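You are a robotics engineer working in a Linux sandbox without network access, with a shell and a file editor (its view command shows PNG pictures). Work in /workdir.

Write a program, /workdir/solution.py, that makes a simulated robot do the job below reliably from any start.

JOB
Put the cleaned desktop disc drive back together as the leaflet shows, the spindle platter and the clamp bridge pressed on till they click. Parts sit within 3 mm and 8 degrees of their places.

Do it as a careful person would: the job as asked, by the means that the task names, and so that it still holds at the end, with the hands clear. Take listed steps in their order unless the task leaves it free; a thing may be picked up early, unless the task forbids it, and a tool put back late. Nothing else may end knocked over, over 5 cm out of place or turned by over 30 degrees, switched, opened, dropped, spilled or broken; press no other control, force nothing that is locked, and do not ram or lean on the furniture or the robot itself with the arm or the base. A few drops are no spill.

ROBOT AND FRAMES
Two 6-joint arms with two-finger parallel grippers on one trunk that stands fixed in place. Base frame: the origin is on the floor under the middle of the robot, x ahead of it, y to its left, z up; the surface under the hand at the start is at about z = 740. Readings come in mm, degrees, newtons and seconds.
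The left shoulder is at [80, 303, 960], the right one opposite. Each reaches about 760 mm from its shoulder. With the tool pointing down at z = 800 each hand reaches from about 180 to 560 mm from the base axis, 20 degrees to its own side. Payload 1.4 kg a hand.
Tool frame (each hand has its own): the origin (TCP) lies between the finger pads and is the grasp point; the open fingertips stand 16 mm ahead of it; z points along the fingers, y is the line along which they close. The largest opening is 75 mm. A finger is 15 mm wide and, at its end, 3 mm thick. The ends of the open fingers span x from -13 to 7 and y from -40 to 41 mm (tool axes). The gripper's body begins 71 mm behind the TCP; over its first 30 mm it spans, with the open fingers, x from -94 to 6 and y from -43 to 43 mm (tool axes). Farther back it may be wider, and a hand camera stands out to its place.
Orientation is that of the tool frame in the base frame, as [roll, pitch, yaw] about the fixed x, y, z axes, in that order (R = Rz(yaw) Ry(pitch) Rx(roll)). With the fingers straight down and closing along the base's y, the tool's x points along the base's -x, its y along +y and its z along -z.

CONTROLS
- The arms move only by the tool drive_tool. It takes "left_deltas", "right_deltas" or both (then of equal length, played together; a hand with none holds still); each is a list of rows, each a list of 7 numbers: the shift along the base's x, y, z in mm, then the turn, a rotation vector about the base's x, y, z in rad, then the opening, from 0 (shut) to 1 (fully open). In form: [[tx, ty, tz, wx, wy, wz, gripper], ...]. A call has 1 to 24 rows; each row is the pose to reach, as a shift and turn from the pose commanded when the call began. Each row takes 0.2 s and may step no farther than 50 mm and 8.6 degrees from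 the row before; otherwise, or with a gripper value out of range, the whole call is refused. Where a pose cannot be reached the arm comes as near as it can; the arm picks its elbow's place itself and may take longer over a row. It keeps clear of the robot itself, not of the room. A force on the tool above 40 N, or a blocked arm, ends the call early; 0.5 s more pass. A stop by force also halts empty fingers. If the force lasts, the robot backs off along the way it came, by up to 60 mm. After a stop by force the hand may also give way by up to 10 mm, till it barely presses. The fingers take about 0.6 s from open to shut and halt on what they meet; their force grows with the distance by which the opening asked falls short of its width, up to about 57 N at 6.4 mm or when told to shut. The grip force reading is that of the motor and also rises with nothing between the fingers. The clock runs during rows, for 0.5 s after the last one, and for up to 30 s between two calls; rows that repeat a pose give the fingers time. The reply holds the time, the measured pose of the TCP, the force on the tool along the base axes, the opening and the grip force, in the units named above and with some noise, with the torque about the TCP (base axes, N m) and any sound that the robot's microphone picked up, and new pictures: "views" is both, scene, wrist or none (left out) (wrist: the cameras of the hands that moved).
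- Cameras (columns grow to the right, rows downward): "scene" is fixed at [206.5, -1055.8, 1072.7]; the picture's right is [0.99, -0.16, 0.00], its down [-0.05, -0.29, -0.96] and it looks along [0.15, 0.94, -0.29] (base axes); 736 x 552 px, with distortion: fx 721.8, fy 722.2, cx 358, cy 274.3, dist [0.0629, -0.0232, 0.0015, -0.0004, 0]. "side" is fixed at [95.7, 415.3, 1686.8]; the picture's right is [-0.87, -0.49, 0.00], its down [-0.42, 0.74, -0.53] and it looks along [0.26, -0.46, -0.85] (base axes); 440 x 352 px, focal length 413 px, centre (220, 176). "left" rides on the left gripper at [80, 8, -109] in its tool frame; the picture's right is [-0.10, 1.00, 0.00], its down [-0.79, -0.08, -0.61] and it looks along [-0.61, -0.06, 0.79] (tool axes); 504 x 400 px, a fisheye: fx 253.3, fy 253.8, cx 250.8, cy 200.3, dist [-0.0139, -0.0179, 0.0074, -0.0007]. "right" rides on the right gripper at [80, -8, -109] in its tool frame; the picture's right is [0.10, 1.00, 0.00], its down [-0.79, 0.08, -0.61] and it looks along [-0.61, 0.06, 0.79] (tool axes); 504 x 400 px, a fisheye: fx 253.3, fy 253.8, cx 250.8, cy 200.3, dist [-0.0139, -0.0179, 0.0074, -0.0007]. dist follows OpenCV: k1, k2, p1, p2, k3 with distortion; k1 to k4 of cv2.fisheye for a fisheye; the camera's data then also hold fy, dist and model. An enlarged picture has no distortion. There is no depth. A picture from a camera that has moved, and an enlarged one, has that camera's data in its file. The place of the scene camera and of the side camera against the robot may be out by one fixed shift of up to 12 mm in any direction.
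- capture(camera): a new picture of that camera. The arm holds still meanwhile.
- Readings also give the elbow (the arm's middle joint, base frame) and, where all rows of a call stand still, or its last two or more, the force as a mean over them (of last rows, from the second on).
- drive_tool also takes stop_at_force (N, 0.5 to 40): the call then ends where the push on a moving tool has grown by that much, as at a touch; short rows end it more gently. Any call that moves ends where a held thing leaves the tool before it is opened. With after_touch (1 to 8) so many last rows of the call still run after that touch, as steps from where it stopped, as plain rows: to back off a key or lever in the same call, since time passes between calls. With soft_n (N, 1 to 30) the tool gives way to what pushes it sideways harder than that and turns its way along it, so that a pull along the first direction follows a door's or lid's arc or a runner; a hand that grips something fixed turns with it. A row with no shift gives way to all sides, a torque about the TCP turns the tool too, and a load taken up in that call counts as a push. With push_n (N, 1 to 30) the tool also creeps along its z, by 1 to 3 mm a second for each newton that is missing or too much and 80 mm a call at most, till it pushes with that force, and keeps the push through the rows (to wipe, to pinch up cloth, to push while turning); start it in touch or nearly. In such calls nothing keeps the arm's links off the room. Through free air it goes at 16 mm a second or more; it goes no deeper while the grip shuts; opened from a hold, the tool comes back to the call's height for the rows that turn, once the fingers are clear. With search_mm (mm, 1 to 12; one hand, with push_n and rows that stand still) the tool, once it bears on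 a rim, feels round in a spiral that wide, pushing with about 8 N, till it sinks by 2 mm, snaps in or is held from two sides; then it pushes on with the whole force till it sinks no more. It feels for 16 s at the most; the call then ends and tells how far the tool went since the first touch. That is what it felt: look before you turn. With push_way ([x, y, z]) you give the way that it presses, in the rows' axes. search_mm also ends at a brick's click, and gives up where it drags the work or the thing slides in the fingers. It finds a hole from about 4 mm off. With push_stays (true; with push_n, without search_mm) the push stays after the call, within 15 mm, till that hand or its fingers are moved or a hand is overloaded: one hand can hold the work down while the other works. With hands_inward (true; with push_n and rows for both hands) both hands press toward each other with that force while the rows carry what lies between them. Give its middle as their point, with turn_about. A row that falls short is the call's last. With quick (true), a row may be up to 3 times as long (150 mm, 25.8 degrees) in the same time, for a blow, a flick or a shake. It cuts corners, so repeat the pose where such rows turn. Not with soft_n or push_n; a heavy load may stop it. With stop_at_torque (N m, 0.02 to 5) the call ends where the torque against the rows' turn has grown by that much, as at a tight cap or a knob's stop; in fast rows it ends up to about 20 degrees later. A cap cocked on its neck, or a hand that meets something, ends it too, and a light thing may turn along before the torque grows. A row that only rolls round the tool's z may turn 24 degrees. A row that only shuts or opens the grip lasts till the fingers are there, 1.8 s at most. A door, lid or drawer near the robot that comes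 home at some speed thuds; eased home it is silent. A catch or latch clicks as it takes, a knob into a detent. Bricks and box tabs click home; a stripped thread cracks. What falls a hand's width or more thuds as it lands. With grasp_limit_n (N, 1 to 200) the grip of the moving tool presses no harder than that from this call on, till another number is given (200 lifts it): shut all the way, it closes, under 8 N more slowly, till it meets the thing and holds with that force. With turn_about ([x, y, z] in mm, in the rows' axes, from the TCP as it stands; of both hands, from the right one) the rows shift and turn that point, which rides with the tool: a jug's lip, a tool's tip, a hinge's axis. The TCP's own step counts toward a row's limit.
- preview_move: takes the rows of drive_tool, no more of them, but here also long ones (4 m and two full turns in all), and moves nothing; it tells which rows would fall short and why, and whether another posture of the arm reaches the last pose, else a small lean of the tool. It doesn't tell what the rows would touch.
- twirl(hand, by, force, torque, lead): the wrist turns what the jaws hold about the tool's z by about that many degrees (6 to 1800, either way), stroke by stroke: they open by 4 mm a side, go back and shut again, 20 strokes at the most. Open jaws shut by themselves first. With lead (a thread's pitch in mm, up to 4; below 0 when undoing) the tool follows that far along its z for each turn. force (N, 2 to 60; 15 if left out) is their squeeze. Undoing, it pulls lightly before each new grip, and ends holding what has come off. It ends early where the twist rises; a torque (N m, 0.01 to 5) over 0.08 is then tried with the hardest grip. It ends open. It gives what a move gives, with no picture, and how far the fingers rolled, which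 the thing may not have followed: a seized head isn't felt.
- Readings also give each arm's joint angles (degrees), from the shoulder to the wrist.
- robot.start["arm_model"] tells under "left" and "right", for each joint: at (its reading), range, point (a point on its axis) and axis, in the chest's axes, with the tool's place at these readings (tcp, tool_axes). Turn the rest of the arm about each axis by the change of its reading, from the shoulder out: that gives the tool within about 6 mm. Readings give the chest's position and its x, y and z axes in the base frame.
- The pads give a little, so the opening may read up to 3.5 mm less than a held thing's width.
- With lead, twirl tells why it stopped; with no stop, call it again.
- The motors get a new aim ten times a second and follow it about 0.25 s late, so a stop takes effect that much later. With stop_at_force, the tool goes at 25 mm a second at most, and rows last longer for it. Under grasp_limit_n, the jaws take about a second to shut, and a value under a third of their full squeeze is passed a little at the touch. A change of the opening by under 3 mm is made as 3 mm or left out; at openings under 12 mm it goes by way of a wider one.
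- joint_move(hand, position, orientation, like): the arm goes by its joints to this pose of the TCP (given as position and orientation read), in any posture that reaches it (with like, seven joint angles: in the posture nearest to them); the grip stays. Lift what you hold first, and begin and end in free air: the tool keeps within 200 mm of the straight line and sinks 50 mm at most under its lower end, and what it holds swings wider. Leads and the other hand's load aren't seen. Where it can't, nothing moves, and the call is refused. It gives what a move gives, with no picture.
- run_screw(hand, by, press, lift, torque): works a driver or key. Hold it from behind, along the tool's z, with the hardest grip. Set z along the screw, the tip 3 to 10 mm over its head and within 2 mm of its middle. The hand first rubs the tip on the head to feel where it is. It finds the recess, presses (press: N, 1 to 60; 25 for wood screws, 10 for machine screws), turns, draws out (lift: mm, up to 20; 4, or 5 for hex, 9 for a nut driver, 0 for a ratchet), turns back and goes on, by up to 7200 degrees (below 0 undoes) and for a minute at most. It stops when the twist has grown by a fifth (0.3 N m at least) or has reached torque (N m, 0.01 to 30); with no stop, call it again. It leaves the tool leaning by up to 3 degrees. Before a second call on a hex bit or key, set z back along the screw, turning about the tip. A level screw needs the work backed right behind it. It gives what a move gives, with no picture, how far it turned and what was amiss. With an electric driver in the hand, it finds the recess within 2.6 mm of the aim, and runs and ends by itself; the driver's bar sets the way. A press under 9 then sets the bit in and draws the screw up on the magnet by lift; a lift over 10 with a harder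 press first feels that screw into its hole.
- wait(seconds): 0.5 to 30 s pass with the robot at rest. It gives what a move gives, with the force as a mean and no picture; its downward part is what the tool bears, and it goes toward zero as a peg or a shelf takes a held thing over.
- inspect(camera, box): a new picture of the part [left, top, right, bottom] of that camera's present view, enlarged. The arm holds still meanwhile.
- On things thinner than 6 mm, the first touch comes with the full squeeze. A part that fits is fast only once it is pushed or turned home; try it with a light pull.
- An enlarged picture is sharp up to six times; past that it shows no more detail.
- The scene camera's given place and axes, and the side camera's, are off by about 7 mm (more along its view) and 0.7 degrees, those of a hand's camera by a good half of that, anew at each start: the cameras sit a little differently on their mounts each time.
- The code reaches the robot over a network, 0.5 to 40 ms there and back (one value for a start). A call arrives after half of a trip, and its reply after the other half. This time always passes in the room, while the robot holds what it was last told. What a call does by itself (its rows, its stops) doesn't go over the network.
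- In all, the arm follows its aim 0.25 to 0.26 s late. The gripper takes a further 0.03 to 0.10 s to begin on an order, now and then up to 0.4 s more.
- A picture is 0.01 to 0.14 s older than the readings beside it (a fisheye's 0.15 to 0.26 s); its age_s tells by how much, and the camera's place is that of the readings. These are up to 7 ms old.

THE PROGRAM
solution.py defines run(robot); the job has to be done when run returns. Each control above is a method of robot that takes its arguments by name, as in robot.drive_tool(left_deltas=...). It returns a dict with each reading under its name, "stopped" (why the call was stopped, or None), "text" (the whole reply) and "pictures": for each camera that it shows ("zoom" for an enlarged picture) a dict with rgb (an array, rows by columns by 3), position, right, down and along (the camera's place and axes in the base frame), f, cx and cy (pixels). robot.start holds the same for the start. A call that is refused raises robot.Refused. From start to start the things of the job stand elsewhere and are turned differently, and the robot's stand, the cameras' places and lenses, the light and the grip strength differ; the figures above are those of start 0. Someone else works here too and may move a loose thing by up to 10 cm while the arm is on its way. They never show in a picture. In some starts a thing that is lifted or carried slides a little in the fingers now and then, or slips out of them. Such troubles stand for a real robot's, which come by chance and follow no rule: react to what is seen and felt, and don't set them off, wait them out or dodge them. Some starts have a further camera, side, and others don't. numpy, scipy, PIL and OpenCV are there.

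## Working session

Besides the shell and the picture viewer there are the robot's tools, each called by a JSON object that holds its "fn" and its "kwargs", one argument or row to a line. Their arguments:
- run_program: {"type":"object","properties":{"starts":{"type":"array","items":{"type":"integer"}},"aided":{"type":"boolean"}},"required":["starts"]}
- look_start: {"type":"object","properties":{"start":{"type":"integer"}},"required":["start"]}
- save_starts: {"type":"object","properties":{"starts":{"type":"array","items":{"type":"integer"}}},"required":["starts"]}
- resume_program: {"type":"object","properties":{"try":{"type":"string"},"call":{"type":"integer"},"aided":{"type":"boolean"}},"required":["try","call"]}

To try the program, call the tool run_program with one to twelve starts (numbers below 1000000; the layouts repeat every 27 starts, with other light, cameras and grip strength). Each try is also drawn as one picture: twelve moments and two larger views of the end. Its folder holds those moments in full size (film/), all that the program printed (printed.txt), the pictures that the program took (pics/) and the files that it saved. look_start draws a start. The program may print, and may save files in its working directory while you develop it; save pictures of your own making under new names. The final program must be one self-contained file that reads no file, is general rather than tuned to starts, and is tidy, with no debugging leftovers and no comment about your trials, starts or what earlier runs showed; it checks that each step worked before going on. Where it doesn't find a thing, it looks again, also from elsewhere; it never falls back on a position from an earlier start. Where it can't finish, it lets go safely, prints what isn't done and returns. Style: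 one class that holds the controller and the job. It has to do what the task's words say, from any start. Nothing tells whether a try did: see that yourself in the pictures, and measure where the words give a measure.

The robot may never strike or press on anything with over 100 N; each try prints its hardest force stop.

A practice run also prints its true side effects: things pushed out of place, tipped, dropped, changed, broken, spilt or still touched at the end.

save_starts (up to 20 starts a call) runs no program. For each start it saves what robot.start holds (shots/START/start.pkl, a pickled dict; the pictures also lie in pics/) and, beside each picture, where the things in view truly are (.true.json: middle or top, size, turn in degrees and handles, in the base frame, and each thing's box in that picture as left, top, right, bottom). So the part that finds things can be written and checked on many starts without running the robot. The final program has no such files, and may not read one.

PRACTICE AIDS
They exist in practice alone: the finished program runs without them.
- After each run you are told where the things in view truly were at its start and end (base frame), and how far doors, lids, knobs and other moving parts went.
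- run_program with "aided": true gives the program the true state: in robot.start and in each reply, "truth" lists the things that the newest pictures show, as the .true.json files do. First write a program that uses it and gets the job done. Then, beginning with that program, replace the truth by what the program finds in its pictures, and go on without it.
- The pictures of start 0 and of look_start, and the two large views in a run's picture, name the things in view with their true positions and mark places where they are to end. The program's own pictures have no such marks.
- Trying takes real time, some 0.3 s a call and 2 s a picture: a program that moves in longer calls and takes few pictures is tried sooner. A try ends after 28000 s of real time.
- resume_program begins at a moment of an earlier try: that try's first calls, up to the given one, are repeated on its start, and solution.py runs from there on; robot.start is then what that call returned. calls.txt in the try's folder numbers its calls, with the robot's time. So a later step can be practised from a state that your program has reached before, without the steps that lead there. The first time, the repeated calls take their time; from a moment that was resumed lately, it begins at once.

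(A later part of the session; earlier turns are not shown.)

```bash
cd /workdir; cat src/d_arm.py src/f_core.py
```

```text
# ---------------------------------------------------------------- arms

JOINTS = [0, 1, 3, 4, 5, 6]
# An arm's unknown errors: joint zeros, joint gains, sag, its base, play at the tool, the camera's mount.
ZEROS, GAINS, SAG, BASE, PLAY, MOUNT = (slice(a, b) for a, b in zip((0, 6, 12, 15, 21, 27), (6, 12, 15, 21, 27, 33)))
ARM_DOUBTS = np.r_[np.radians([0.8, 1.0, 1.0, 3.5, 2.5, 4.5]), np.radians([0.9] * 6), np.radians([0.5] * 3),
                   [5, 4, 4], np.radians([0.2] * 3), [1.5] * 3, np.radians([0.35] * 3), [4.5] * 3, np.radians([0.5] * 3)]
MIDDLE_POSTURE = np.radians([0, 40, 75, 55, 90, 0])
# Friction keeps a motor short of its aim by a share of the move, up to a limit; a link trails its motor by the slack.
LAG_SHARE, LAG_LIMIT = np.array([0.6, 0.83, 0.35, 0.2, 0.85, 0.8]), np.radians([0.2, 0.49, 0.2, 0.13, 0.22, 0.2])
STIFFNESS = np.array([75e3, 75e3, 68e3, 10e3, 10e3, 10e3])
SLACK = np.radians([0.147, 0, 0, 0, 0.045, 0])
# The camera and the corners of the gripper's body, and the x or else the z that keeps each clear of the robot's stand.
BULGES = np.array([(80, 0, -109, 1)] + [(x, y, -71, 1) for x in (-94, 6) for y in (-43, 43)])
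STAND_FRONT, STAND_TOP = np.array([[198] + [180] * 4, [868] + [912] * 4])


def turns_about(axis, angles):
    """A stack of poses that turn about the x, y or z axis (0, 1, 2)."""
    poses = np.tile(np.eye(4), (*np.shape(angles), 1, 1))
    i, j = (axis + 1) % 3, (axis + 2) % 3
    poses[..., i, i] = poses[..., j, j] = np.cos(angles)
    poses[..., j, i], poses[..., i, j] = np.sin(angles), -np.sin(angles)
    return poses


def links_of(description, chest):
    """Link lengths and joint limits from the robot's description of an arm."""
    base, shoulder, elbow, wrist, swing, roll = np.array(description['point'])[JOINTS] + chest
    at, axis = np.radians(description['at'])[JOINTS], np.array(description['axis'][5])
    centre = swing + axis * ((roll - swing) @ axis)
    forearm = wrist - elbow
    return Record(base=np.r_[base[:2], shoulder[2]], shoulder=np.linalg.norm((shoulder - base)[:2]),
                  upper=np.linalg.norm(elbow - shoulder), fore=np.linalg.norm(forearm),
                  bend=at[1] + at[2] - np.arccos(unit(forearm)[2]), wrist=np.linalg.norm(centre - wrist),
                  hand=np.array(description['tool_axes']) @ (description['tcp'] + chest - centre),
                  limits=np.radians(description['range'])[JOINTS])


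def link_spans(links, joints):
    """The outward and upward spans of the upper arm, the forearm and the wrist."""
    slopes = np.cumsum(joints[..., 1:4], -1) - [0, links.bend, 0]
    lengths = [links.upper, links.fore, links.wrist]
    return np.sin(slopes) * lengths, np.cos(slopes) * lengths


def forward(links, joints):
    """Tool poses for joint angles, one or a stack of them."""
    out, up = link_spans(links, joints)
    tool = (turns_about(1, joints[..., 1:4].sum(-1)) @ turns_about(0, np.pi / 2 - joints[..., 4])
            @ turns_about(2, -joints[..., 5]))
    tool[..., 0, 3], tool[..., 2, 3] = links.shoulder + out.sum(-1), up.sum(-1)
    return pose(links.base) @ turns_about(2, -joints[..., 0]) @ tool @ pose(links.hand)


def backward(links, tools):
    """Joint angles that come nearest to tool poses, and the reach in mm that is left over."""
    wrist = pose(-links.base) @ tools @ pose(-links.hand)
    swing = -np.arctan2(wrist[..., 1, 3], wrist[..., 0, 3])
    wrist = turns_about(2, swing) @ wrist
    pitch = np.arctan2(wrist[..., 0, 2], wrist[..., 2, 2]) % (2 * np.pi)
    out = wrist[..., 0, 3] - links.shoulder - links.wrist * np.sin(pitch)
    up = wrist[..., 2, 3] - links.wrist * np.cos(pitch)
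    span = np.hypot(out, up)
    fold = np.arccos(np.clip((span ** 2 - links.upper ** 2 - links.fore ** 2) / (2 * links.upper * links.fore), -1, 1))
    lift = np.arctan2(out, up) - np.arctan2(links.fore * np.sin(fold), links.upper + links.fore * np.cos(fold))
    joints = np.stack([swing, lift, fold + links.bend, pitch - lift - fold - links.bend,
                       np.arccos(np.clip(-wrist[..., 1, 2], -1, 1)),
                       -np.arctan2(wrist[..., 1, 0], wrist[..., 1, 1])], -1)
    return joints, links.upper + links.fore - span


def first_doubt(links, joints):
    """The covariance of an arm's errors: they turn the tool by degrees, yet hardly shift it where it starts."""
    mix = np.diag(ARM_DOUBTS)
    swings = forward(links, joints + np.diag(ARM_DOUBTS[ZEROS]) / 100) - forward(links, joints)
    mix[BASE][:3, ZEROS] = -100 * swings[:, :3, 3].T
    return mix @ mix.T


def joint_errors(arm, joints, errors):
    levers = np.cumsum(link_spans(arm.links, joints)[0][..., ::-1], -1)[..., ::-1] / 400
    offsets = errors[ZEROS] + errors[GAINS] * (joints - MIDDLE_POSTURE)
    offsets[..., 1:4] += errors[SAG] * levers
    return offsets


def base_error(arm, errors):
    return nudged(pose(arm.links.base), errors[BASE]) @ pose(-arm.links.base)


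def tool_at(arm, joints, errors=None):
    """Where the tool truly is at these joint readings."""
    errors = arm.errors if errors is None else errors
    tool = forward(arm.links, joints + joint_errors(arm, joints, errors))
    return nudged(base_error(arm, errors) @ tool, errors[PLAY])


def joints_for(arm, tools):
    """The joint readings at which the tool truly has these poses, and the reach left over."""
    true, spare = backward(arm.links, nudged(inverse(base_error(arm, arm.errors)) @ tools, -arm.errors[PLAY]))
    joints = true - joint_errors(arm, true, arm.errors)
    joints = true - joint_errors(arm, joints, arm.errors)
    return joints, np.minimum(spare, span_left(arm.links, joints))


def aims_along(arm, path):
    """The motor angles that take the links along a path, and the aims that take the motors there."""
    def strokes(angles, now):
        return angles - np.vstack([now, now, now, now, angles])[:len(angles)]

    motors = path + SLACK * np.tanh(strokes(path, arm.joints) / np.radians(0.04))
    moves, lag = strokes(motors, arm.motors), 0
    for _ in range(12):
        lag = LAG_LIMIT * np.tanh(LAG_SHARE * (moves + lag) / LAG_LIMIT)
    return motors, motors + lag


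def follow(arm, motors):
    """Take note of new motor angles and of the slack that they take up."""
    arm.motors, arm.joints = motors, np.clip(arm.joints, motors - SLACK, motors + SLACK)


def joint_travel(first, second):
    return np.degrees(np.abs(first - second)) @ [1, 1, 1, 0.5, 0.4, 0.4]


def span_left(links, joints):
    fold = np.maximum(joints[..., 2] - links.bend, 0)
    return links.upper + links.fore - np.hypot(links.upper + links.fore * np.cos(fold), links.fore * np.sin(fold))


def posture_cost(arm, tools):
    """How awkward these tool poses are for an arm; infinite where it cannot hold them."""
    joints, spare = joints_for(arm, tools)
    both = np.stack([joints, joints + joint_errors(arm, joints, arm.errors)])
    margin = np.degrees(np.minimum(both - arm.links.limits[:, 0], arm.links.limits[:, 1] - both)).min(0)
    margin[..., 2] = 3 * (153 - np.degrees(joints[..., 2]))
    across, bulges = -arm.side * tools[..., 1, 3], tools @ BULGES.T
    room = np.maximum(bulges[..., 0, :] - STAND_FRONT, bulges[..., 2, :] - STAND_TOP).min(-1) - arm.berth
    cost = ((np.maximum(0, 1 - margin / 20) ** 2).sum(-1) * 2 + np.maximum(0, 1 - spare / 35) ** 2 * 2
            + 0.15 * joints[..., 5] ** 2 + 1.0 * (joints[..., 4] - np.pi / 2) ** 2
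            + np.maximum(0, across / 100) ** 2 * 0.5 + np.maximum(0, 1 - room / 15) ** 2)
    return np.where((margin.min(-1) > 4) & (spare > 3) & (across < 170) & (room > 0), cost, np.inf)


def fisheye_pixels(lens, points):
    across = np.hypot(points[:, 0], points[:, 1]) + 1e-9
    angle = np.minimum(np.arctan2(across, points[:, 2]), 1.4)
    bent = angle * np.polyval([*lens['dist'][::-1], 1], angle ** 2)
    return points[:, :2] * (bent / across)[:, None] * [lens['f'], lens['fy']] + [lens['cx'], lens['cy']]


def fisheye_rays(lens, step):
    """The directions of a coarse grid of a wide picture's pixels."""
    rows, columns = np.mgrid[step / 2:len(lens['rgb']):step, step / 2:len(lens['rgb'][0]):step]
    x, y = (columns - lens['cx']) / lens['f'], (rows - lens['cy']) / lens['fy']
    bent = np.hypot(x, y) + 1e-9
    angle = bent / np.polyval([*lens['dist'][::-1], 1], bent ** 2)
    return np.dstack([x / bent * np.sin(angle), y / bent * np.sin(angle), np.cos(angle)])


def camera_place(picture):
    axes = np.c_[picture['right'], picture['down'], picture['along']]
    return pose(picture['position'], Rotation.from_matrix(axes).as_matrix())


def read_tool(reply, hand):
    axes = Rotation.from_euler('xyz', reply[hand + '_orientation'], degrees=True).as_matrix()
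    return pose(reply[hand + '_position'], axes)


def adjoint(matrix):
    """Turns a small step given in a pose's own axes into the same step in the outer frame."""
    axes = matrix[:3, :3]
    return np.block([[axes, np.cross(matrix[:3, 3], axes.T).T], [np.zeros((3, 3)), axes]])


# ---------------------------------------------------------------- the controller

UP = np.array([0.0, 0.0, 1.0])
ON_TABLE = spread((2, 2, 0.3), (0.3, 0.3, 2))
SLID, NUDGED = spread(2.5, 5), spread(0.5, 0.4)
PADS = pose((0, 0, 12))
ANYWHERE = spread((500, 500, 0), (0, 0, 90))
MAP_CELL, SURE_MATCH = 4, 0.8
# Where a part is aimed, try by try, in mm outwards from the arm and across.
FEELERS = np.array([(0, 0, 0), (0, 0, 0), (-1.4, 0, 0), (0, 1.4, 0), (0, -1.4, 0), (1.4, 0, 0), (-2.2, 1.4, 0), (-2.2, -1.4, 0)])
EXTRA_MOVE, FAIR_OUTLOOK = 2, 12
# The tool's x, z and tilt for a view of the bench, and the x that is then in the middle of it.
NEAR_VIEW, FAR_VIEW = (345, 950, 0, 340), (490, 975, 26, 620)


class Thing(Record):
    __eq__, __ne__, __hash__ = object.__eq__, object.__ne__, object.__hash__


class Setback(Exception):
    """A step did not go as it should."""


class DriveAssembly:
    """Finds the parts, keeps an estimate of them and of the arms' errors, and builds the drive."""

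    def __init__(self, robot):
        self.robot, self.reply = robot, robot.start
        self.kinds = {kind.name: kind for kind in drive_parts()}
        for kind in self.kinds.values():
            kind.reliefs = reliefs_of(kind.body)
            kind.grasps, kind.families = grasps_of(kind)
        self.doubt = np.zeros((0, 0))
        self.arms = [self.new_arm('left', 1), self.new_arm('right', -1)]
        self.things = [self.new_thing(kind) for kind in self.kinds.values() for _ in kind.seats or 'a']
        self.chassis = self.things[0]
        bases = {thing.kind.name: thing for thing in self.things}
        self.steps = [Record(kind=kind, base=bases[kind.base], seat=seat, part=None)
                      for kind in self.kinds.values() for seat in kind.seats]
        self.random = np.random.default_rng(0)
        self.shots, self.sited, self.clicked = [], False, False
        self.bare = np.zeros(bench_points(MAP_CELL, 0).shape[:2], bool)
        self.tall = np.zeros(self.bare.shape)
        self.rehearse()

    # ------------------------------------------------------------ the estimate

    def new_block(self, covariance):
        self.doubt = block_diag(self.doubt, covariance)
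        return np.arange(len(self.doubt) - len(covariance), len(self.doubt))

    def new_arm(self, hand, side):
        start = self.robot.start
        links = links_of(start['arm_model'][hand], np.array(start['chest position']))
        tool, lens = read_tool(start, hand), start['pictures'][hand]
        joints = backward(links, tool)[0]
        return Record(hand=hand, side=side, links=links, lens=lens, mount=inverse(tool) @ camera_place(lens),
                      errors=np.zeros(len(ARM_DOUBTS)), block=self.new_block(first_doubt(links, joints)),
                      joints=joints, motors=joints, aim=joints, looked_from=joints, opening=75.0,
                      width=start[hand + '_grip_width'], load=None, hold=None, berth=0)

    def new_thing(self, kind):
        return Thing(kind=kind, body=kind.body, pose=np.eye(4), holder=None, block=self.new_block(ANYWHERE), step=None,
                     lost=True, match=0, tried=np.zeros((2, len(kind.grasps))))

    def present(self, *but):
        """The things whose places are known, apart from these and what rides on them."""
        def counts(item):
            return not isinstance(item, Thing) or not item.lost and item not in but and counts(item.holder)
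        return [thing for thing in self.things if counts(thing)]

    def reset(self, thing, holder, place, covariance):
        """Start a thing's estimate afresh at a place in the base frame, riding on holder."""
        thing.holder, thing.pose = holder, inverse(self.where(holder)) @ place
        self.doubt[thing.block, :] = self.doubt[:, thing.block] = 0
        self.loosen(thing, covariance)

    def attach(self, thing, holder):
        """Let a thing ride on another holder from now on, keeping what is known of its place."""
        place = self.where(thing)
        change = adjoint(inverse(place)) @ (self.influence(thing) - self.influence(holder))
        thing.holder, thing.pose = holder, inverse(self.where(holder)) @ place
        self.doubt[thing.block, :] = change @ self.doubt
        self.doubt[:, thing.block] = self.doubt @ change.T

    def loosen(self, thing, covariance):
        count = 6 if thing.kind.turns else 5
        self.doubt[np.ix_(thing.block[:count], thing.block[:count])] += covariance[:count, :count]

    def where(self, item):
        """The pose of an arm's tool or of a thing in the base frame."""
        if item is None:
            return np.eye(4)
        if hasattr(item, 'hand'):
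            return tool_at(item, item.joints)
        return self.where(item.holder) @ item.pose

    def camera(self, arm, joints=None):
        return nudged(tool_at(arm, arm.joints if joints is None else joints) @ arm.mount, arm.errors[MOUNT])

    def influence(self, item):
        """How each number of the estimate moves an item, as steps in the base frame."""
        steps = np.zeros((6, len(self.doubt)))
        if hasattr(item, 'hand'):
            tool = self.where(item)
            changed = [tool_at(item, item.joints, item.errors + 1e-4 * way) for way in np.eye(len(item.errors))]
            steps[:, item.block] = adjoint(tool) @ np.array([step_between(tool, c) for c in changed]).T / 1e-4
        elif item is not None:
            steps = self.influence(item.holder)
            steps[:, item.block] += adjoint(self.where(item))
        return steps

    def sighting(self, arm, item):
        """An item's pose in an arm's camera, and how each number of the estimate changes it."""
        camera, place = self.camera(arm), self.where(item)
        steps = self.influence(item) - self.influence(arm)
        steps[:, arm.block[MOUNT]] -= adjoint(camera)
        return inverse(camera) @ place, adjoint(inverse(place)) @ steps

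    def surprise(self, arm, item, found):
        """By how many standard deviations a fit differs from what was expected."""
        expected, slope = self.sighting(arm, item)
        information = found.information + 1e-4 * np.eye(6)
        miss = step_between(expected, found.place) + np.linalg.solve(information, found.pull)
        return np.sqrt(miss @ np.linalg.solve(slope @ self.doubt @ slope.T + found.bias + np.linalg.inv(information), miss))

    def absorb(self, arm, item, found):
        """Correct the estimate by a fit (an iterated Kalman step)."""
        damping = np.linalg.inv(np.eye(6) + found.information @ found.bias)
        information, pull = damping @ found.information, damping @ found.pull
        done = np.zeros(len(self.doubt))
        for last in (False, True):
            expected, slope = self.sighting(arm, item)
            gain = self.doubt @ slope.T @ np.linalg.inv(np.eye(6) + information @ slope @ self.doubt @ slope.T)
            step = gain @ (information @ (step_between(expected, found.place) + slope @ done) + pull) - done
            if last:
                self.doubt -= gain @ information @ slope @ self.doubt
            carry = self.correct(step)
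            done, self.doubt = carry @ (done + step), carry @ (self.doubt + self.doubt.T) @ carry.T / 2

    def correct(self, step):
        """Shift the estimate by a step; gives the matrix that carries errors over into the things' new axes."""
        carry = np.eye(len(step))
        for arm in self.arms:
            arm.errors += step[arm.block]
        for thing in self.things:
            change = nudged(np.eye(4), step[thing.block])
            thing.pose = thing.pose @ change
            carry[np.ix_(thing.block, thing.block)] = adjoint(inverse(change))
        return carry

    def forget_play(self, arm):
        """The play in an arm is another after each move."""
        travel = joint_travel(arm.joints, arm.looked_from)
        keep = np.exp(-travel / 40) * (1 - 0.02 * min(1.0, travel))
        play = arm.block[PLAY]
        arm.errors[PLAY] *= keep
        self.doubt[play, :] *= keep
        self.doubt[:, play] *= keep
        self.doubt[play, play] += (1 - keep ** 2) * ARM_DOUBTS[PLAY] ** 2
        arm.looked_from = arm.joints

    # ------------------------------------------------------------ looking

    def zoom(self, arm, box):
        picture = self.robot.inspect(camera=arm.hand, box=[int(v) for v in box])['pictures']['zoom']
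        self.forget_play(arm)
        return view_of(picture)

    def zoom_on(self, arm, points, border=8):
        """An enlarged picture that shows these points of the base frame."""
        size = np.array(arm.lens['rgb'].shape[1::-1])
        pixels = np.clip(fisheye_pixels(arm.lens, apply(inverse(self.camera(arm)), points)), 0, size)
        half = np.clip(np.ptp(pixels, axis=0).max() / 2 + border, 32, 125)
        middle = np.clip((pixels.min(0) + pixels.max(0)) / 2, half, size - half)
        return self.zoom(arm, np.r_[middle - half, middle + half])

    def scene_for(self, arm, but):
        """Everything known, apart from one item, as models in an arm's camera."""
        back = inverse(self.camera(arm))
        scene = [(thing.body, back @ self.where(thing)) for thing in self.present() if thing is not but]
        return scene + [(gripper_model(arm.width), back @ self.where(arm))] * (but is not arm)

    def fit_item(self, arm, view, item, extra=0, change=np.eye(4), share=1.0):
        """Fit an item's model to a picture; None if it does not show there."""
        body = gripper_model(arm.width) if item is arm else item.body
        expected, slope = self.sighting(arm, item)
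        covariance = 1.5 * slope @ self.doubt @ slope.T + spread(0.7, 0.5) + extra
        found = fit(view, body, expected @ change, covariance, self.scene_for(arm, item))
        return found if found and found.match > share * (0.72 if item is arm else item.kind.match) else None

    def look(self, arm, thing, upset=ON_TABLE):
        """Take a close look at a thing that may have been upset by so much; tells whether it showed."""
        self.forget_play(arm)
        expected, slope = self.sighting(arm, thing)
        unsure = np.sqrt(np.linalg.eigvalsh((slope @ self.doubt @ slope.T + upset)[:3, :3])[-1])
        border = 6 + 2 * unsure / np.linalg.norm(expected[:3, 3]) * arm.lens['f']
        found = self.fit_item(arm, self.zoom_on(arm, apply(self.where(thing), thing.body.points), border), thing, upset)
        if found:
            if self.surprise(arm, thing, found) > 4.5:
                self.loosen(thing, upset)
            self.absorb(arm, thing, found)
        return bool(found)

    def look_at_fingers(self, arm):
        tips = apply(self.where(arm), [(0, side * (arm.width / 2 + 8), z) for side in (-1, 1) for z in (16, -25)])
        found = self.fit_item(arm, self.zoom_on(arm, tips, 15), arm)
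        if found:
            self.absorb(arm, arm, found)
        return bool(found)
```

```bash
cd /workdir; cat src/g_move.py src/h_find.py
```

```text
    # ------------------------------------------------------------ moving

    def send(self, arm, readings, passing=(), **options):
        """Drive through tool poses as the arm reads them; tells whether the call ran to its end."""
        origin = forward(arm.links, arm.aim)
        rows = [[*(step[:3, 3] - origin[:3, 3]).tolist(), *rotation_vector(step[:3, :3] @ origin[:3, :3].T).tolist(),
                 arm.opening / 75] for step in readings]
        self.reply = self.robot.drive_tool(**{arm.hand + '_deltas': rows}, **options)
        whole = not self.reply['stopped'] and 'out of reach' not in self.reply['text']
        for motors in [*passing, backward(arm.links, read_tool(self.reply, arm.hand))[0]]:
            follow(arm, motors)
        arm.aim = backward(arm.links, readings[-1])[0] if whole else arm.motors
        arm.width = self.reply[arm.hand + '_grip_width']
        arm.berth += 8 * ("robot's body" in self.reply['text'])
        self.clicked |= 'snap' in self.reply['text']
        if arm.load and 'left the tool' in self.reply['text']:
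            thing = arm.load
            self.let_go(arm, None, SLID)
            self.lose(thing, 'has slipped out of the fingers')
        return whole

    def go(self, arm, tools, pace=35, hold=2, touching=False):
        """Drive the tool through true poses; in free air, learn how far the arm sags from its aim."""
        path = joints_for(arm, np.array(paced([self.where(arm), *tools], pace, 7)))[0]
        motors, aims = aims_along(arm, np.clip(path, *arm.links.limits.T))
        trust = 1 - 0.65 * np.exp(-joint_travel(arm.joints, path[-1]) / 12)
        readings = paced(forward(arm.links, np.vstack([arm.aim, aims])), 48, 8.4)
        readings += readings[-1:] * hold
        for first in range(0, len(readings), 24):
            if not self.send(arm, readings[first:first + 24], () if touching else motors[:-1]):
                if touching:
                    return
                raise Setback(f"the {arm.hand} arm was stopped ({self.reply['stopped'] or 'out of reach'})")
        if not touching:
            arm.aim = arm.aim + trust * (arm.motors - motors[-1])

    def bear(self, arm, rest, force):
        """Press the held thing straight down with a force, by aiming the soft joints past their angles at rest."""
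        heights = (forward(arm.links, rest + 1e-4 * np.eye(7, 6)) @ arm.load.pose)[:, 2, 3]
        aim = rest - force * (heights[:6] - heights[6]) / 1e-4 / STIFFNESS
        readings = paced(forward(arm.links, np.array([arm.aim, aim])), 30, 5)
        return self.send(arm, readings + readings[-1:] * 2)

    def set_fingers(self, arm, opening, force=200):
        arm.opening = float(np.clip(opening, 0, 75))
        self.send(arm, [forward(arm.links, arm.aim)] * 3, grasp_limit_n=force)

    def settle(self, arm, target, tolerance):
        """Correct the tool's place until it is within a tolerance sideways."""
        for attempt in range(7):
            miss = target[:3, 3] - self.where(arm)[:3, 3]
            if np.hypot(*miss[:2]) < tolerance * (1 + 0.15 * attempt) and abs(miss[2]) < 1.5:
                break
            self.go(arm, [target], pace=8, hold=1)

    def rise(self, arm, height, pace=10):
        self.go(arm, [shifted(self.where(arm), UP * height)], pace=pace)

    def gaps(self, points, margin, but=()):
        """How far points are above the table and all that stands on it."""
        gaps = points[..., 2] - TABLE_Z - cell_values(self.tall, (points[..., :2] - BENCH_LOW) / MAP_CELL)
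        low, high = points.reshape(-1, 3).min(0), points.reshape(-1, 3).max(0)
        for thing in self.present(*but):
            place, reach = self.where(thing), thing.kind.body.radius + margin + 5
            if np.all((place[:2, 3] > low[:2] - reach) & (place[:2, 3] < high[:2] + reach)):
                gaps = np.minimum(gaps, gaps_over(thing.kind.reliefs, place, points, margin))
        return gaps

    def travel(self, arm, target, margin=18):
        """Rise, cross over everything in between and come down at the target."""
        goal = np.clip(joints_for(arm, target)[0], *arm.links.limits.T)
        tools = tool_at(arm, np.linspace(arm.joints, goal, int(joint_travel(goal, arm.joints) / 1.5) + 2))
        points = gripper_points(round(max(arm.width, arm.opening)))
        if arm.load:
            points = np.vstack([points, apply(arm.load.pose, outline(arm.load.kind.body, 1e3 * UP, 8)[0])])
        swept = points @ tools[:, :3, :3].transpose(0, 2, 1) + tools[:, None, :3, 3]
        levels = tools[:, 2, 3] + margin - self.gaps(swept, WIDE, [arm.load]).min(1)
        levels[[0, -1]] = np.maximum(levels[[0, -1]], tools[[0, -1], 2, 3])
        tools[:, 2, 3] = np.minimum(np.maximum.accumulate(levels), np.maximum.accumulate(levels[::-1])[::-1])
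        self.go(arm, [*thinned(tools), target])

    def park(self, arm):
        """Move an arm up to its own side, out of the other's way."""
        place = pose((290, arm.side * 400, 960), yaw=arm.side * 15) @ DOWNWARD
        if np.linalg.norm(step_between(self.where(arm), place)[:3]) > 40:
            self.travel(arm, place, margin=40)

    def call_on(self, arm):
        self.park(self.arms[arm.side > 0])

    # ------------------------------------------------------------ finding the parts

    def lookouts(self, aside=0):
        """The arms and tool poses from which the bench is searched, with the middle of each view."""
        return [Record(arm=arm, middle=np.array([ahead, arm.side * y + aside]),
                       tool=pose((0, arm.side * y + aside, 0)) @ leaning(x, z, tilt))
                for arm in self.arms
                for (x, z, tilt, ahead), y in ((NEAR_VIEW, 130), (FAR_VIEW, 130), (FAR_VIEW, 400), (NEAR_VIEW, 400))]

    def hidden(self, arm):
        """Where the gripper and its load fill an arm's wide picture."""
        rays, tool = fisheye_rays(arm.lens, 4), inverse(self.camera(arm)) @ self.where(arm)
        scene = [(gripper_model(arm.width), tool)] + ([(arm.load.kind.body, tool @ arm.load.pose)] if arm.load else [])
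        covered = (cast(scene, rays.reshape(-1, 3))[2] >= 0).reshape(rays.shape[:2])
        return np.kron(ndimage.binary_dilation(covered, iterations=3), np.ones((4, 4), bool))

    def assembly(self, thing):
        """A thing and all that rides on it, as models in its own frame."""
        return [(thing.kind.body, np.eye(4))] + [(body, rider.pose @ place) for rider in self.things
                                                 if rider.holder is thing for body, place in self.assembly(rider)]

    def scan(self, lookout, kinds):
        """Take a wide picture from a lookout, and a close look at whatever in it may be a part of these kinds."""
        arm = lookout.arm
        self.call_on(arm)
        self.travel(arm, lookout.tool, margin=60)
        layers = classify(self.robot.capture(camera=arm.hand)['pictures'][arm.hand]['rgb'])
        layers[self.hidden(arm)] = False
        self.shots.append(Record(arm=arm, joints=arm.joints, layers=layers[..., [TABLE, REDDISH]]))
        for kind in sorted(kinds, key=lambda kind: -kind.body.radius):
            loose = [thing for thing in self.things if thing.kind is kind and thing.holder is None]
            if loose:
                camera = self.camera(arm)
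                spots = spot(layers, arm.lens, camera, kind, self.assembly(loose[0]))
                guesses = [inverse(camera) @ each.place for each in sorted(spots, key=lambda each: -each.score)]
                for guess in [g for g in guesses if not self.screened(arm, apply(g, kind.body.centre), loose)][:len(loose) + 1]:
                    self.examine(arm, loose, guess)

    def screened(self, arm, point, but):
        """Whether a known thing lies between an arm's camera and a point in its frame."""
        back = inverse(self.camera(arm))
        scene = [(thing.kind.body, back @ self.where(thing)) for thing in self.present(*but)]
        return cast(scene, unit(point)[None])[0][0] < np.linalg.norm(point) + 8

    def examine(self, arm, candidates, guess):
        """Look closely at a place in an arm's camera where one of these like things seems to be."""
        def distance(thing):
            expected, slope = self.sighting(arm, thing)
            miss = step_between(expected, guess)[:3]
            return miss @ np.linalg.solve((slope @ self.doubt @ slope.T + vague)[:3, :3], miss)

        kind, sight = candidates[0].kind, np.r_[inverse(guess)[:3, 3], 0, 0, 0]
        vague = spread(2 + kind.body.radius / 20, (3, 3, 5)) + 0.035 ** 2 * np.outer(sight, sight)
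        known = min((thing for thing in candidates if not thing.lost and distance(thing) < 16), key=distance, default=None)
        thing = known or min(candidates, key=lambda thing: 0 if thing.lost else thing.match)
        if not (known or thing.lost or thing.match < SURE_MATCH):
            return
        view = self.zoom_on(arm, apply(self.camera(arm) @ guess, kind.body.points), 12)
        if known:
            expected, slope = self.sighting(arm, thing)
            guesses = [pose(guess[:3, 3], expected[:3, :3])]
            vague[3:, 3:] = (1.5 * slope @ self.doubt @ slope.T + spread(0, 0.5))[3:, 3:]
        else:
            guesses = [guess @ pose(yaw=yaw) for yaw in (range(0, 360 // len(kind.turns), 90) if kind.turns else [0])]
        found = best_of(self.fits_from(arm, view, thing, guesses, vague))
        self.note(arm, view, thing, found)
        if found and found.match > max(kind.match, 0.65):
            self.enter(arm, thing, found)

    def fits_from(self, arm, view, thing, guesses, doubt):
        """Fits of a thing that start from guesses at its pose in an arm's camera."""
        back, riders = inverse(self.camera(arm)), self.assembly(thing)[1:]
        around = [(other.kind.body, back @ self.where(other)) for other in self.present(thing)]
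        around.append((gripper_model(arm.width), back @ self.where(arm)))
        fits = [fit(view, thing.kind.body, guess, doubt, around + [(body, guess @ place) for body, place in riders])
                for guess in guesses]
        return [each for each in fits if each]

    def enter(self, arm, thing, found):
        """Take a fit from afar into the estimate; if it contradicts a poorer one, it replaces that."""
        sight, poor = np.r_[inverse(found.place)[:3, 3], 0, 0, 0], 1 + 3 * (found.match < 0.9) * (thing.kind.slant > 1)
        found.bias = found.bias + poor ** 2 * (spread(0.5, 0.7) + 0.007 ** 2 * np.outer(sight, sight))
        if thing.lost or self.surprise(arm, thing, found) > 7:
            if not thing.lost and found.match < thing.match:
                return
            self.reset(thing, None, levelled(self.camera(arm) @ found.place, TABLE_Z + thing.kind.rest),
                       ANYWHERE + thing.kind.lie)
            thing.lost, thing.match = False, 0
        thing.match = max(thing.match, found.match)
        self.absorb(arm, thing, found)

    def note(self, arm, view, thing, found):
        pass

    def footprint(self, thing, margin):
        """The cells of the bench's map that a thing covers."""
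        return gaps_over(thing.kind.reliefs, self.where(thing), bench_points(MAP_CELL, TABLE_Z - 100), margin) < 0

    def map_bench(self):
        """Work out where the table is bare, or would be without the parts, and where something tall may stand."""
        points = bench_points(MAP_CELL, TABLE_Z)
        seen = np.max([from_above(shot.layers, shot.arm.lens, self.camera(shot.arm, shot.joints), points)
                       for shot in self.shots], axis=0)
        pink = ndimage.binary_opening(seen[..., 1] > 0.5, round_mask(5))
        self.bare |= seen[..., 0] > 0.9
        low = self.bare | ndimage.binary_dilation(pink, iterations=3)
        for thing in self.present():
            if thing.holder is None:
                covered = self.footprint(thing, WIDE)
                low |= covered
                if thing.pose[2, 3] < TABLE_Z + 2 and tilt_of(thing.pose) < 2:
                    self.bare |= covered & ~pink
        unknown = ndimage.binary_opening(~low & (points[..., 0] > 520), round_mask(5))
        self.tall = ndimage.maximum_filter(np.minimum(1.8 * MAP_CELL * np.cumsum(unknown, axis=0), 280), 3)

    def survey(self):
        """Look over the whole bench with both hands, and once more from other places if a part is missing."""
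        for aside in (0, -70):
            for lookout in self.lookouts(aside):
                if not aside or any(thing.lost for thing in self.things):
                    self.scan(lookout, self.kinds.values())
                    self.look_at_fingers(lookout.arm)
        self.map_bench()
        cover = max(self.present(), key=lambda thing: thing.kind.slant, default=self.chassis)
        for thing in self.things:
            if thing.lost:
                thing.pose = cover.pose

    def search(self, thing, views):
        """Look for a lost thing from up to so many lookouts around its last place; tells whether it was found."""
        last = self.where(thing)[:2, 3]
        lookouts = [lookout for aside in (0, -70, 60) for lookout in self.lookouts(aside)]
        for lookout in sorted(lookouts, key=lambda lookout: np.linalg.norm((lookout.middle - last) * [1, 0.5]))[:views]:
            if thing.lost:
                self.scan(lookout, [thing.kind])
        self.map_bench()
        return not thing.lost

    def search_nearby(self, thing):
        """Look down from up to three sides on the place where a thing went missing; tells whether it was found."""
        above = np.r_[self.where(thing)[:2, 3], TABLE_Z + 110 + thing.kind.body.radius / 2]
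        for yaw in (0, 70, -70):
            lookouts = [Record(arm=arm, tool=pose(above, yaw=yaw) @ leaning(-1.5 * tilt, 0, tilt))
                        for tilt in TILTS[1:] for arm in self.arms]
            costs = [posture_cost(each.arm, each.tool) + each.tool[2, 2] * 8 for each in lookouts]
            if thing.lost and np.isfinite(min(costs)):
                self.scan(lookouts[np.argmin(costs)], [thing.kind])
                if thing.lost:
                    self.comb(lookouts[np.argmin(costs)].arm, thing)
        return not thing.lost

    def lying_at(self, thing, place):
        """A thing's pose if it lay level at a place, on the table or on what stands there."""
        place = levelled(place, TABLE_Z)
        points = apply(place, (thing.kind.body.points[:, None] * np.outer([0.3, 0.7], [1, 1, 0])).reshape(-1, 3))
        return shifted(place, -UP * np.percentile(self.gaps(points, TIGHT, [thing]), 35))

    def comb(self, arm, thing):
        """Try a thing's model all around its last place, where it may have fallen on something."""
        kind, last, camera = thing.kind, self.where(thing), self.camera(arm)
        pitch = 5 + 0.5 * kind.body.radius
        steps = np.arange(-round(55 / pitch), round(55 / pitch) + 1) * pitch
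        places = np.array([self.lying_at(thing, shifted(last, (x, y, 0)) @ pose(yaw=yaw)) for x in steps for y in steps
                           for yaw in ((-25, 0, 25) if kind.turns else [0]) if np.hypot(x, y) < 58 + pitch / 2])
        view = self.zoom_on(arm, np.vstack([apply(place, kind.body.points) for place in places]))
        twins = [self.where(other) for other in self.present() if other.kind is kind]
        fits = self.fits_from(arm, view, thing, inverse(camera) @ places, spread((0.3 * pitch, 0.3 * pitch, 5), (8, 8, 7)))
        found = best_of(each for each in fits if each.support > 25 and all(
            np.linalg.norm((camera @ each.place - twin)[:2, 3]) > kind.body.radius for twin in twins))
        self.note(arm, view, thing, found)
        if found and found.match > max(kind.match, 0.65):
            place = self.lying_at(thing, camera @ found.place)
            in_drive = gaps_over(self.chassis.kind.reliefs, self.where(self.chassis), place[:3, 3], WIDE) < 100
            for lie in (spread((0, 0, 0.7), (1, 1, 0)), spread((0, 0, 8), (15, 15, 0))):
                self.reset(thing, self.chassis if in_drive and thing is not self.chassis else None, place, ANYWHERE + lie)
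                if self.surprise(arm, thing, found) < 3.5:
                    break
            self.absorb(arm, thing, found)
            thing.lost = False
```

```bash
cd /workdir; cat src/i_plan.py src/k_job.py
```

```text
    # ------------------------------------------------------------ planning

    def posture_costs(self, kind, places, lifts=(0, HOVER)):
        """The cost of each arm's grasps of a kind at each of these places, clearance aside."""
        tools = np.asarray(places)[..., None, :, :] @ np.array([grasp.tool for grasp in kind.grasps])
        costs = [np.max([posture_cost(arm, pose(UP * lift) @ tools) for lift in lifts], 0) for arm in self.arms]
        return np.stack(costs, -2) + [grasp.cost / 2 for grasp in kind.grasps]

    def room_costs(self, thing, place, but=()):
        """What its surroundings at a place add to each grasp of a thing; infinite where there is no room."""
        points = apply(place, np.array([grasp.points for grasp in thing.kind.grasps]))
        tight, roomy = (self.gaps(points, margin, [thing, *but]).min(1) for margin in (TIGHT, ROOMY))
        unseen = (points[..., 2] < TABLE_Z + 15) & ~cell_values(self.bare, (points[..., :2] - BENCH_LOW) / MAP_CELL)
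        return np.where(tight < -0.5, np.inf, 0.8 * (roomy < -0.5) + 1.5 * unseen.any(1))

    def grasp_costs(self, thing, place=None, but=()):
        """The cost of each arm's grasps of a thing at a place, or of going on with the grasp that holds it now."""
        if place is None and hasattr(thing.holder, 'hand'):
            return np.array([[0 if arm.load is thing and arm.hold is grasp else np.inf for grasp in thing.kind.grasps]
                             for arm in self.arms])
        place = self.where(thing) if place is None else place
        return self.posture_costs(thing.kind, place) + self.room_costs(thing, place, but) + thing.tried

    def rehearse(self):
        """Build the drive in thought, to learn where each seat lies and which grasps have room there."""
        self.chassis.pose, self.chassis.lost = pose((*BENCH_HIGH / 2, TABLE_Z + 20)), False
        for step, thing in zip(self.steps, self.things[1:]):
            thing.holder, thing.pose, thing.lost = step.base, step.seat, False
            step.places = [inverse(self.chassis.pose) @ self.where(thing) @ pose(yaw=turn) for turn in thing.kind.turns or [0]]
            step.room = self.room_costs(thing, self.where(thing))
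            step.strain = np.array([(grasp.tilt / 25) ** 2 * (1 + thing.kind.clicks) for grasp in thing.kind.grasps])
        for thing in self.things:
            thing.holder, thing.lost = None, True

    def free_places(self, thing, but=(), reserved=False):
        """Poses at which a thing could stand on the bare table within easy reach."""
        taken = ndimage.binary_dilation(~self.bare, iterations=2) | reserved
        for other in self.present(thing, *but):
            taken |= self.footprint(other, WIDE)
        body, spots = thing.kind.body, np.mgrid[290:579:18, -528:529:22].reshape(2, -1).T
        floor = np.stack(np.meshgrid(*(np.linspace(body.low[i], body.high[i], 2 + int(body.radius / 4)) for i in (0, 1))), -1)
        places = []
        for yaw in range(0, 360, 20) if thing.kind.turns else [0]:
            cells = (spots[:, None] + floor.reshape(-1, 2) @ pose(yaw=yaw)[:2, :2].T - BENCH_LOW) / MAP_CELL
            places += [pose((*spot, TABLE_Z), yaw=yaw) for spot in spots[~cell_values(taken, cells).any(1)]]
        return self.random.permutation(np.reshape(places, (-1, 4, 4)))[:500]

    def transfer(self, thing, taking, giving, goal):
        """The cheapest choice of an arm and a hold, given the grasps' costs where a thing is and at its goal."""
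        kind = thing.kind
        costs = holds(kind, taking) + holds(kind, giving)
        arm, hold = np.unravel_index(costs.argmin(), costs.shape)
        take, give = (kind.grasps[kind.families[hold][each[arm, kind.families[hold]].argmin()]] for each in (taking, giving))
        return Record(thing=thing, arm=self.arms[arm], take=take, give=give, goal=goal, cost=costs.min(), step=None)

    def stopover(self, thing, taking, onward, goal, limit=np.inf, reserved=False):
        """The best transfer to a free place from which the thing can go on to a goal at the costs onward."""
        kind, best = thing.kind, Record(cost=limit)
        if taking.min() + onward.min() + EXTRA_MOVE < limit:
            places, ends = self.free_places(thing, reserved=reserved), np.array([self.where(thing), goal])[:, :2, 3]
            legs = np.linalg.norm(places[:, None, :2, 3] - ends, axis=2).sum(1) - np.linalg.norm(ends[1] - ends[0])
            detours, rough = EXTRA_MOVE + legs / 600, holds(kind, self.posture_costs(kind, places, [0]))
            bounds = detours + sum((rough + holds(kind, costs)).min((1, 2)) for costs in (taking, onward))
            for rank, index in enumerate(np.argsort(bounds)[:150]):
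                if bounds[index] < best.cost and (rank < 25 or np.isinf(best.cost)):
                    there = self.grasp_costs(thing, places[index])
                    move = self.transfer(thing, taking, there, places[index])
                    move.cost += self.transfer(thing, there, onward, goal).cost + detours[index]
                    best = min(best, move, key=lambda move: move.cost)
        return best if best.cost < limit else None

    def set_aside(self, thing, reserved):
        """A transfer that takes a thing off the reserved cells of the bench."""
        taking = self.grasp_costs(thing)
        return self.stopover(thing, taking, np.zeros(taking.shape), self.where(thing), reserved=reserved)

    def make_room(self, thing):
        """A transfer of a neighbour that keeps the gripper from a thing."""
        place = self.where(thing)
        reserved = np.linalg.norm(bench_points(MAP_CELL, place[2, 3]) - place[:3, 3], axis=-1) < thing.kind.body.radius + 40
        others = [other for other in self.present(thing) if other.holder is None and other is not thing.holder]
        for other in sorted(others, key=lambda other: self.grasp_costs(thing, but=[other]).min() + other.kind.body.radius / 40):
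            if np.isfinite(self.grasp_costs(thing, but=[other])).any():
                move = self.set_aside(other, reserved | self.footprint(other, WIDE))
                if move:
                    return move
        return None

    def route(self, thing, goals, giving):
        """The first transfer on a thing's cheapest way to one of the goals, or None."""
        taking = self.grasp_costs(thing)
        direct = min((self.transfer(thing, taking, *pair) for pair in zip(giving, goals)), key=lambda move: move.cost)
        detour = self.stopover(thing, taking, np.min(giving, 0), goals[0], direct.cost)
        return detour or (direct if np.isfinite(direct.cost) else None)

    def outlook(self, sites):
        """What the steps that are left would cost with the chassis at each of these sites."""
        total = np.zeros(len(sites))
        steps = [step for step in self.steps if not step.part]
        for step, thing in zip(steps, [thing for thing in self.things[1:] if not thing.step]):
            taking = holds(step.kind, self.grasp_costs(thing, but=[self.chassis]))
            taking = np.minimum(taking - taking.min(), EXTRA_MOVE + 1) if np.isfinite(taking).any() and not thing.lost else 0
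            alive = np.isfinite(total)
            giving = self.posture_costs(step.kind, sites[alive, None] @ step.places, [0]) + step.room + step.strain
            total[alive] += (holds(step.kind, giving) + taking).min((1, 2, 3))
        return total

    def site_move(self):
        """The next transfer towards a better site for the chassis; None if it is best left where it is."""
        chassis, taking = self.chassis, self.grasp_costs(self.chassis)
        staying = self.outlook(self.where(chassis)[None])[0] - EXTRA_MOVE - len(self.assembly(chassis))
        if staying < FAIR_OUTLOOK:
            return None
        small = [thing for thing in self.present(chassis) if thing.holder is None and thing.kind.body.radius < 75]
        sites = self.free_places(chassis, small)
        rims = [apply(self.where(thing), thing.kind.body.points) * [1, 1, 0] for thing in small]
        in_way = [[thing for thing, rim in zip(small, rims) if gaps_over(chassis.kind.reliefs, site, rim, WIDE).min() < 0]
                  for site in sites]
        rough = self.posture_costs(chassis.kind, sites, [0])
        costs = self.outlook(sites) + (EXTRA_MOVE + 1) * np.array([len(things) for things in in_way])
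        costs += np.linalg.norm((sites - chassis.pose)[:, :2, 3], axis=1) / 120
        bounds = costs + np.minimum((taking + rough).min((1, 2)), taking.min() + rough.min((1, 2)) + 2 * EXTRA_MOVE)
        for _ in range(20):
            if bounds.min(initial=np.inf) >= staying:
                break
            index = bounds.argmin()
            bounds[index], site = np.inf, sites[index]
            move = self.route(chassis, [site], [self.grasp_costs(chassis, site, in_way[index])])
            if move and in_way[index]:
                blocker = max(in_way[index], key=lambda thing: thing.kind.body.radius)
                reserved = gaps_over(chassis.kind.reliefs, site, bench_points(MAP_CELL, 0), WIDE) < 0
                move = self.set_aside(blocker, ndimage.binary_dilation(reserved, iterations=4))
                bounds[[blocker in things for things in in_way]] = np.inf
            if move:
                return move
        return self.make_room(chassis) if np.isinf(taking).all() and np.isinf(staying) else None

    def step_move(self, step):
        """The next transfer towards filling a step's seat, or None."""
        goals = [self.where(step.base) @ step.seat @ pose(yaw=turn) for turn in step.kind.turns or [0]]
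        spares = [thing for thing in self.present() if thing.kind is step.kind and not thing.step]
        for thing in sorted(spares, key=lambda thing: (not thing.holder, self.grasp_costs(thing).min())):
            move = self.route(thing, goals, [self.grasp_costs(thing, goal) + step.strain for goal in goals])
            if move and any(move.goal is goal for goal in goals):
                move.step = step
            move = move or self.make_room(thing)
            if move:
                return move
        return None

    # ------------------------------------------------------------ the job

    def carry_out(self, move):
        arm, thing = move.arm, move.thing
        self.call_on(arm)
        if arm.load is not thing:
            if move.step and thing.body.radius > 75:
                self.learn_seat(arm, move.step, move.goal @ move.give.tool)
            self.pick(arm, thing, move.take)
        if move.step:
            self.fit_part(arm, thing, move.step, move.goal, move.give)
        else:
            self.set_down(arm, thing, move.goal, move.give)

    def uncover(self, thing):
        """A transfer of a wide part that may be lying on a thing which is nowhere to be seen."""
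        covers = [other for other in self.present() if other.holder is None and other.kind.rest
                  and np.linalg.norm((other.pose - self.where(thing))[:2, 3]) < other.body.radius + 20]
        return self.set_aside(covers[0], self.footprint(covers[0], WIDE)) if covers else None

    def next_move(self, step):
        """The next transfer towards a step, after finding what it needs."""
        spares = [thing for thing in self.things if thing.kind is step.kind and not thing.step]
        if self.chassis.lost and not self.search(self.chassis, 12):
            return None
        for arm in self.arms:
            if arm.load:
                return self.set_aside(arm.load, False)
        for thing in self.present(*spares):
            if thing.holder and not thing.step:
                return self.set_aside(thing, False)
        if all(thing.lost for thing in spares) and not self.search(spares[0], 3):
            move = self.uncover(spares[0])
            if move or not self.search(spares[0], 12):
                return move
        move = None if self.sited else self.site_move()
        self.sited = move is None
        return move or self.step_move(step)

    def recover(self, lost_before):
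        """After a setback, lift the hands clear and look for whatever has just gone missing."""
        for arm in self.arms:
            if self.where(arm)[2, 3] < TABLE_Z + 70:
                self.go(arm, [shifted(self.where(arm), UP * 35)], pace=8, touching=True)
        for thing in self.things:
            if thing.lost and thing not in lost_before:
                self.sited &= thing is not self.chassis
                self.attach(thing, None)
                if not self.search_nearby(thing):
                    self.search(thing, 5)

    def complete(self, step):
        """Work at a step until it is done or nothing more can be tried; tells whether it is done."""
        setbacks, lost_before, move = 0, None, None
        for _ in range(30):
            try:
                if lost_before is not None:
                    self.recover(lost_before)
                lost_before, move = [thing for thing in self.things if thing.lost], None
                move = self.next_move(step)
                if move is None:
                    self.sited = False
                    raise Setback(f'there is no way to go on with the {step.kind.name}')
                self.carry_out(move)
                lost_before = None
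            except (Setback, self.robot.Refused) as setback:
                print(f'Setback: {setback}.')
                setbacks += 1 if move else 3
                if move:
                    move.thing.tried[int(move.arm.side < 0)] += [0.7 * (grasp.tilt == move.take.tilt)
                                                                 for grasp in move.thing.kind.grasps]
            if step.part or setbacks > 7:
                break
        return bool(step.part)

    def withdraw(self):
        """Put down whatever is still held, and take the hands away."""
        for arm in self.arms:
            with contextlib.suppress(Setback, self.robot.Refused):
                move = arm.load and self.set_aside(arm.load, False)
                if move:
                    self.carry_out(move)
            with contextlib.suppress(Setback, self.robot.Refused):
                self.park(arm)

    def build(self):
        self.survey()
        for step in self.steps:
            if not self.complete(step):
                break
        self.withdraw()
        left = [step.kind.name for step in self.steps if not step.part]
        print('Not fitted: ' + ', '.join(left) + '.' if left else 'The drive is assembled.')


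def run(robot):
    DriveAssembly(robot).build()
```

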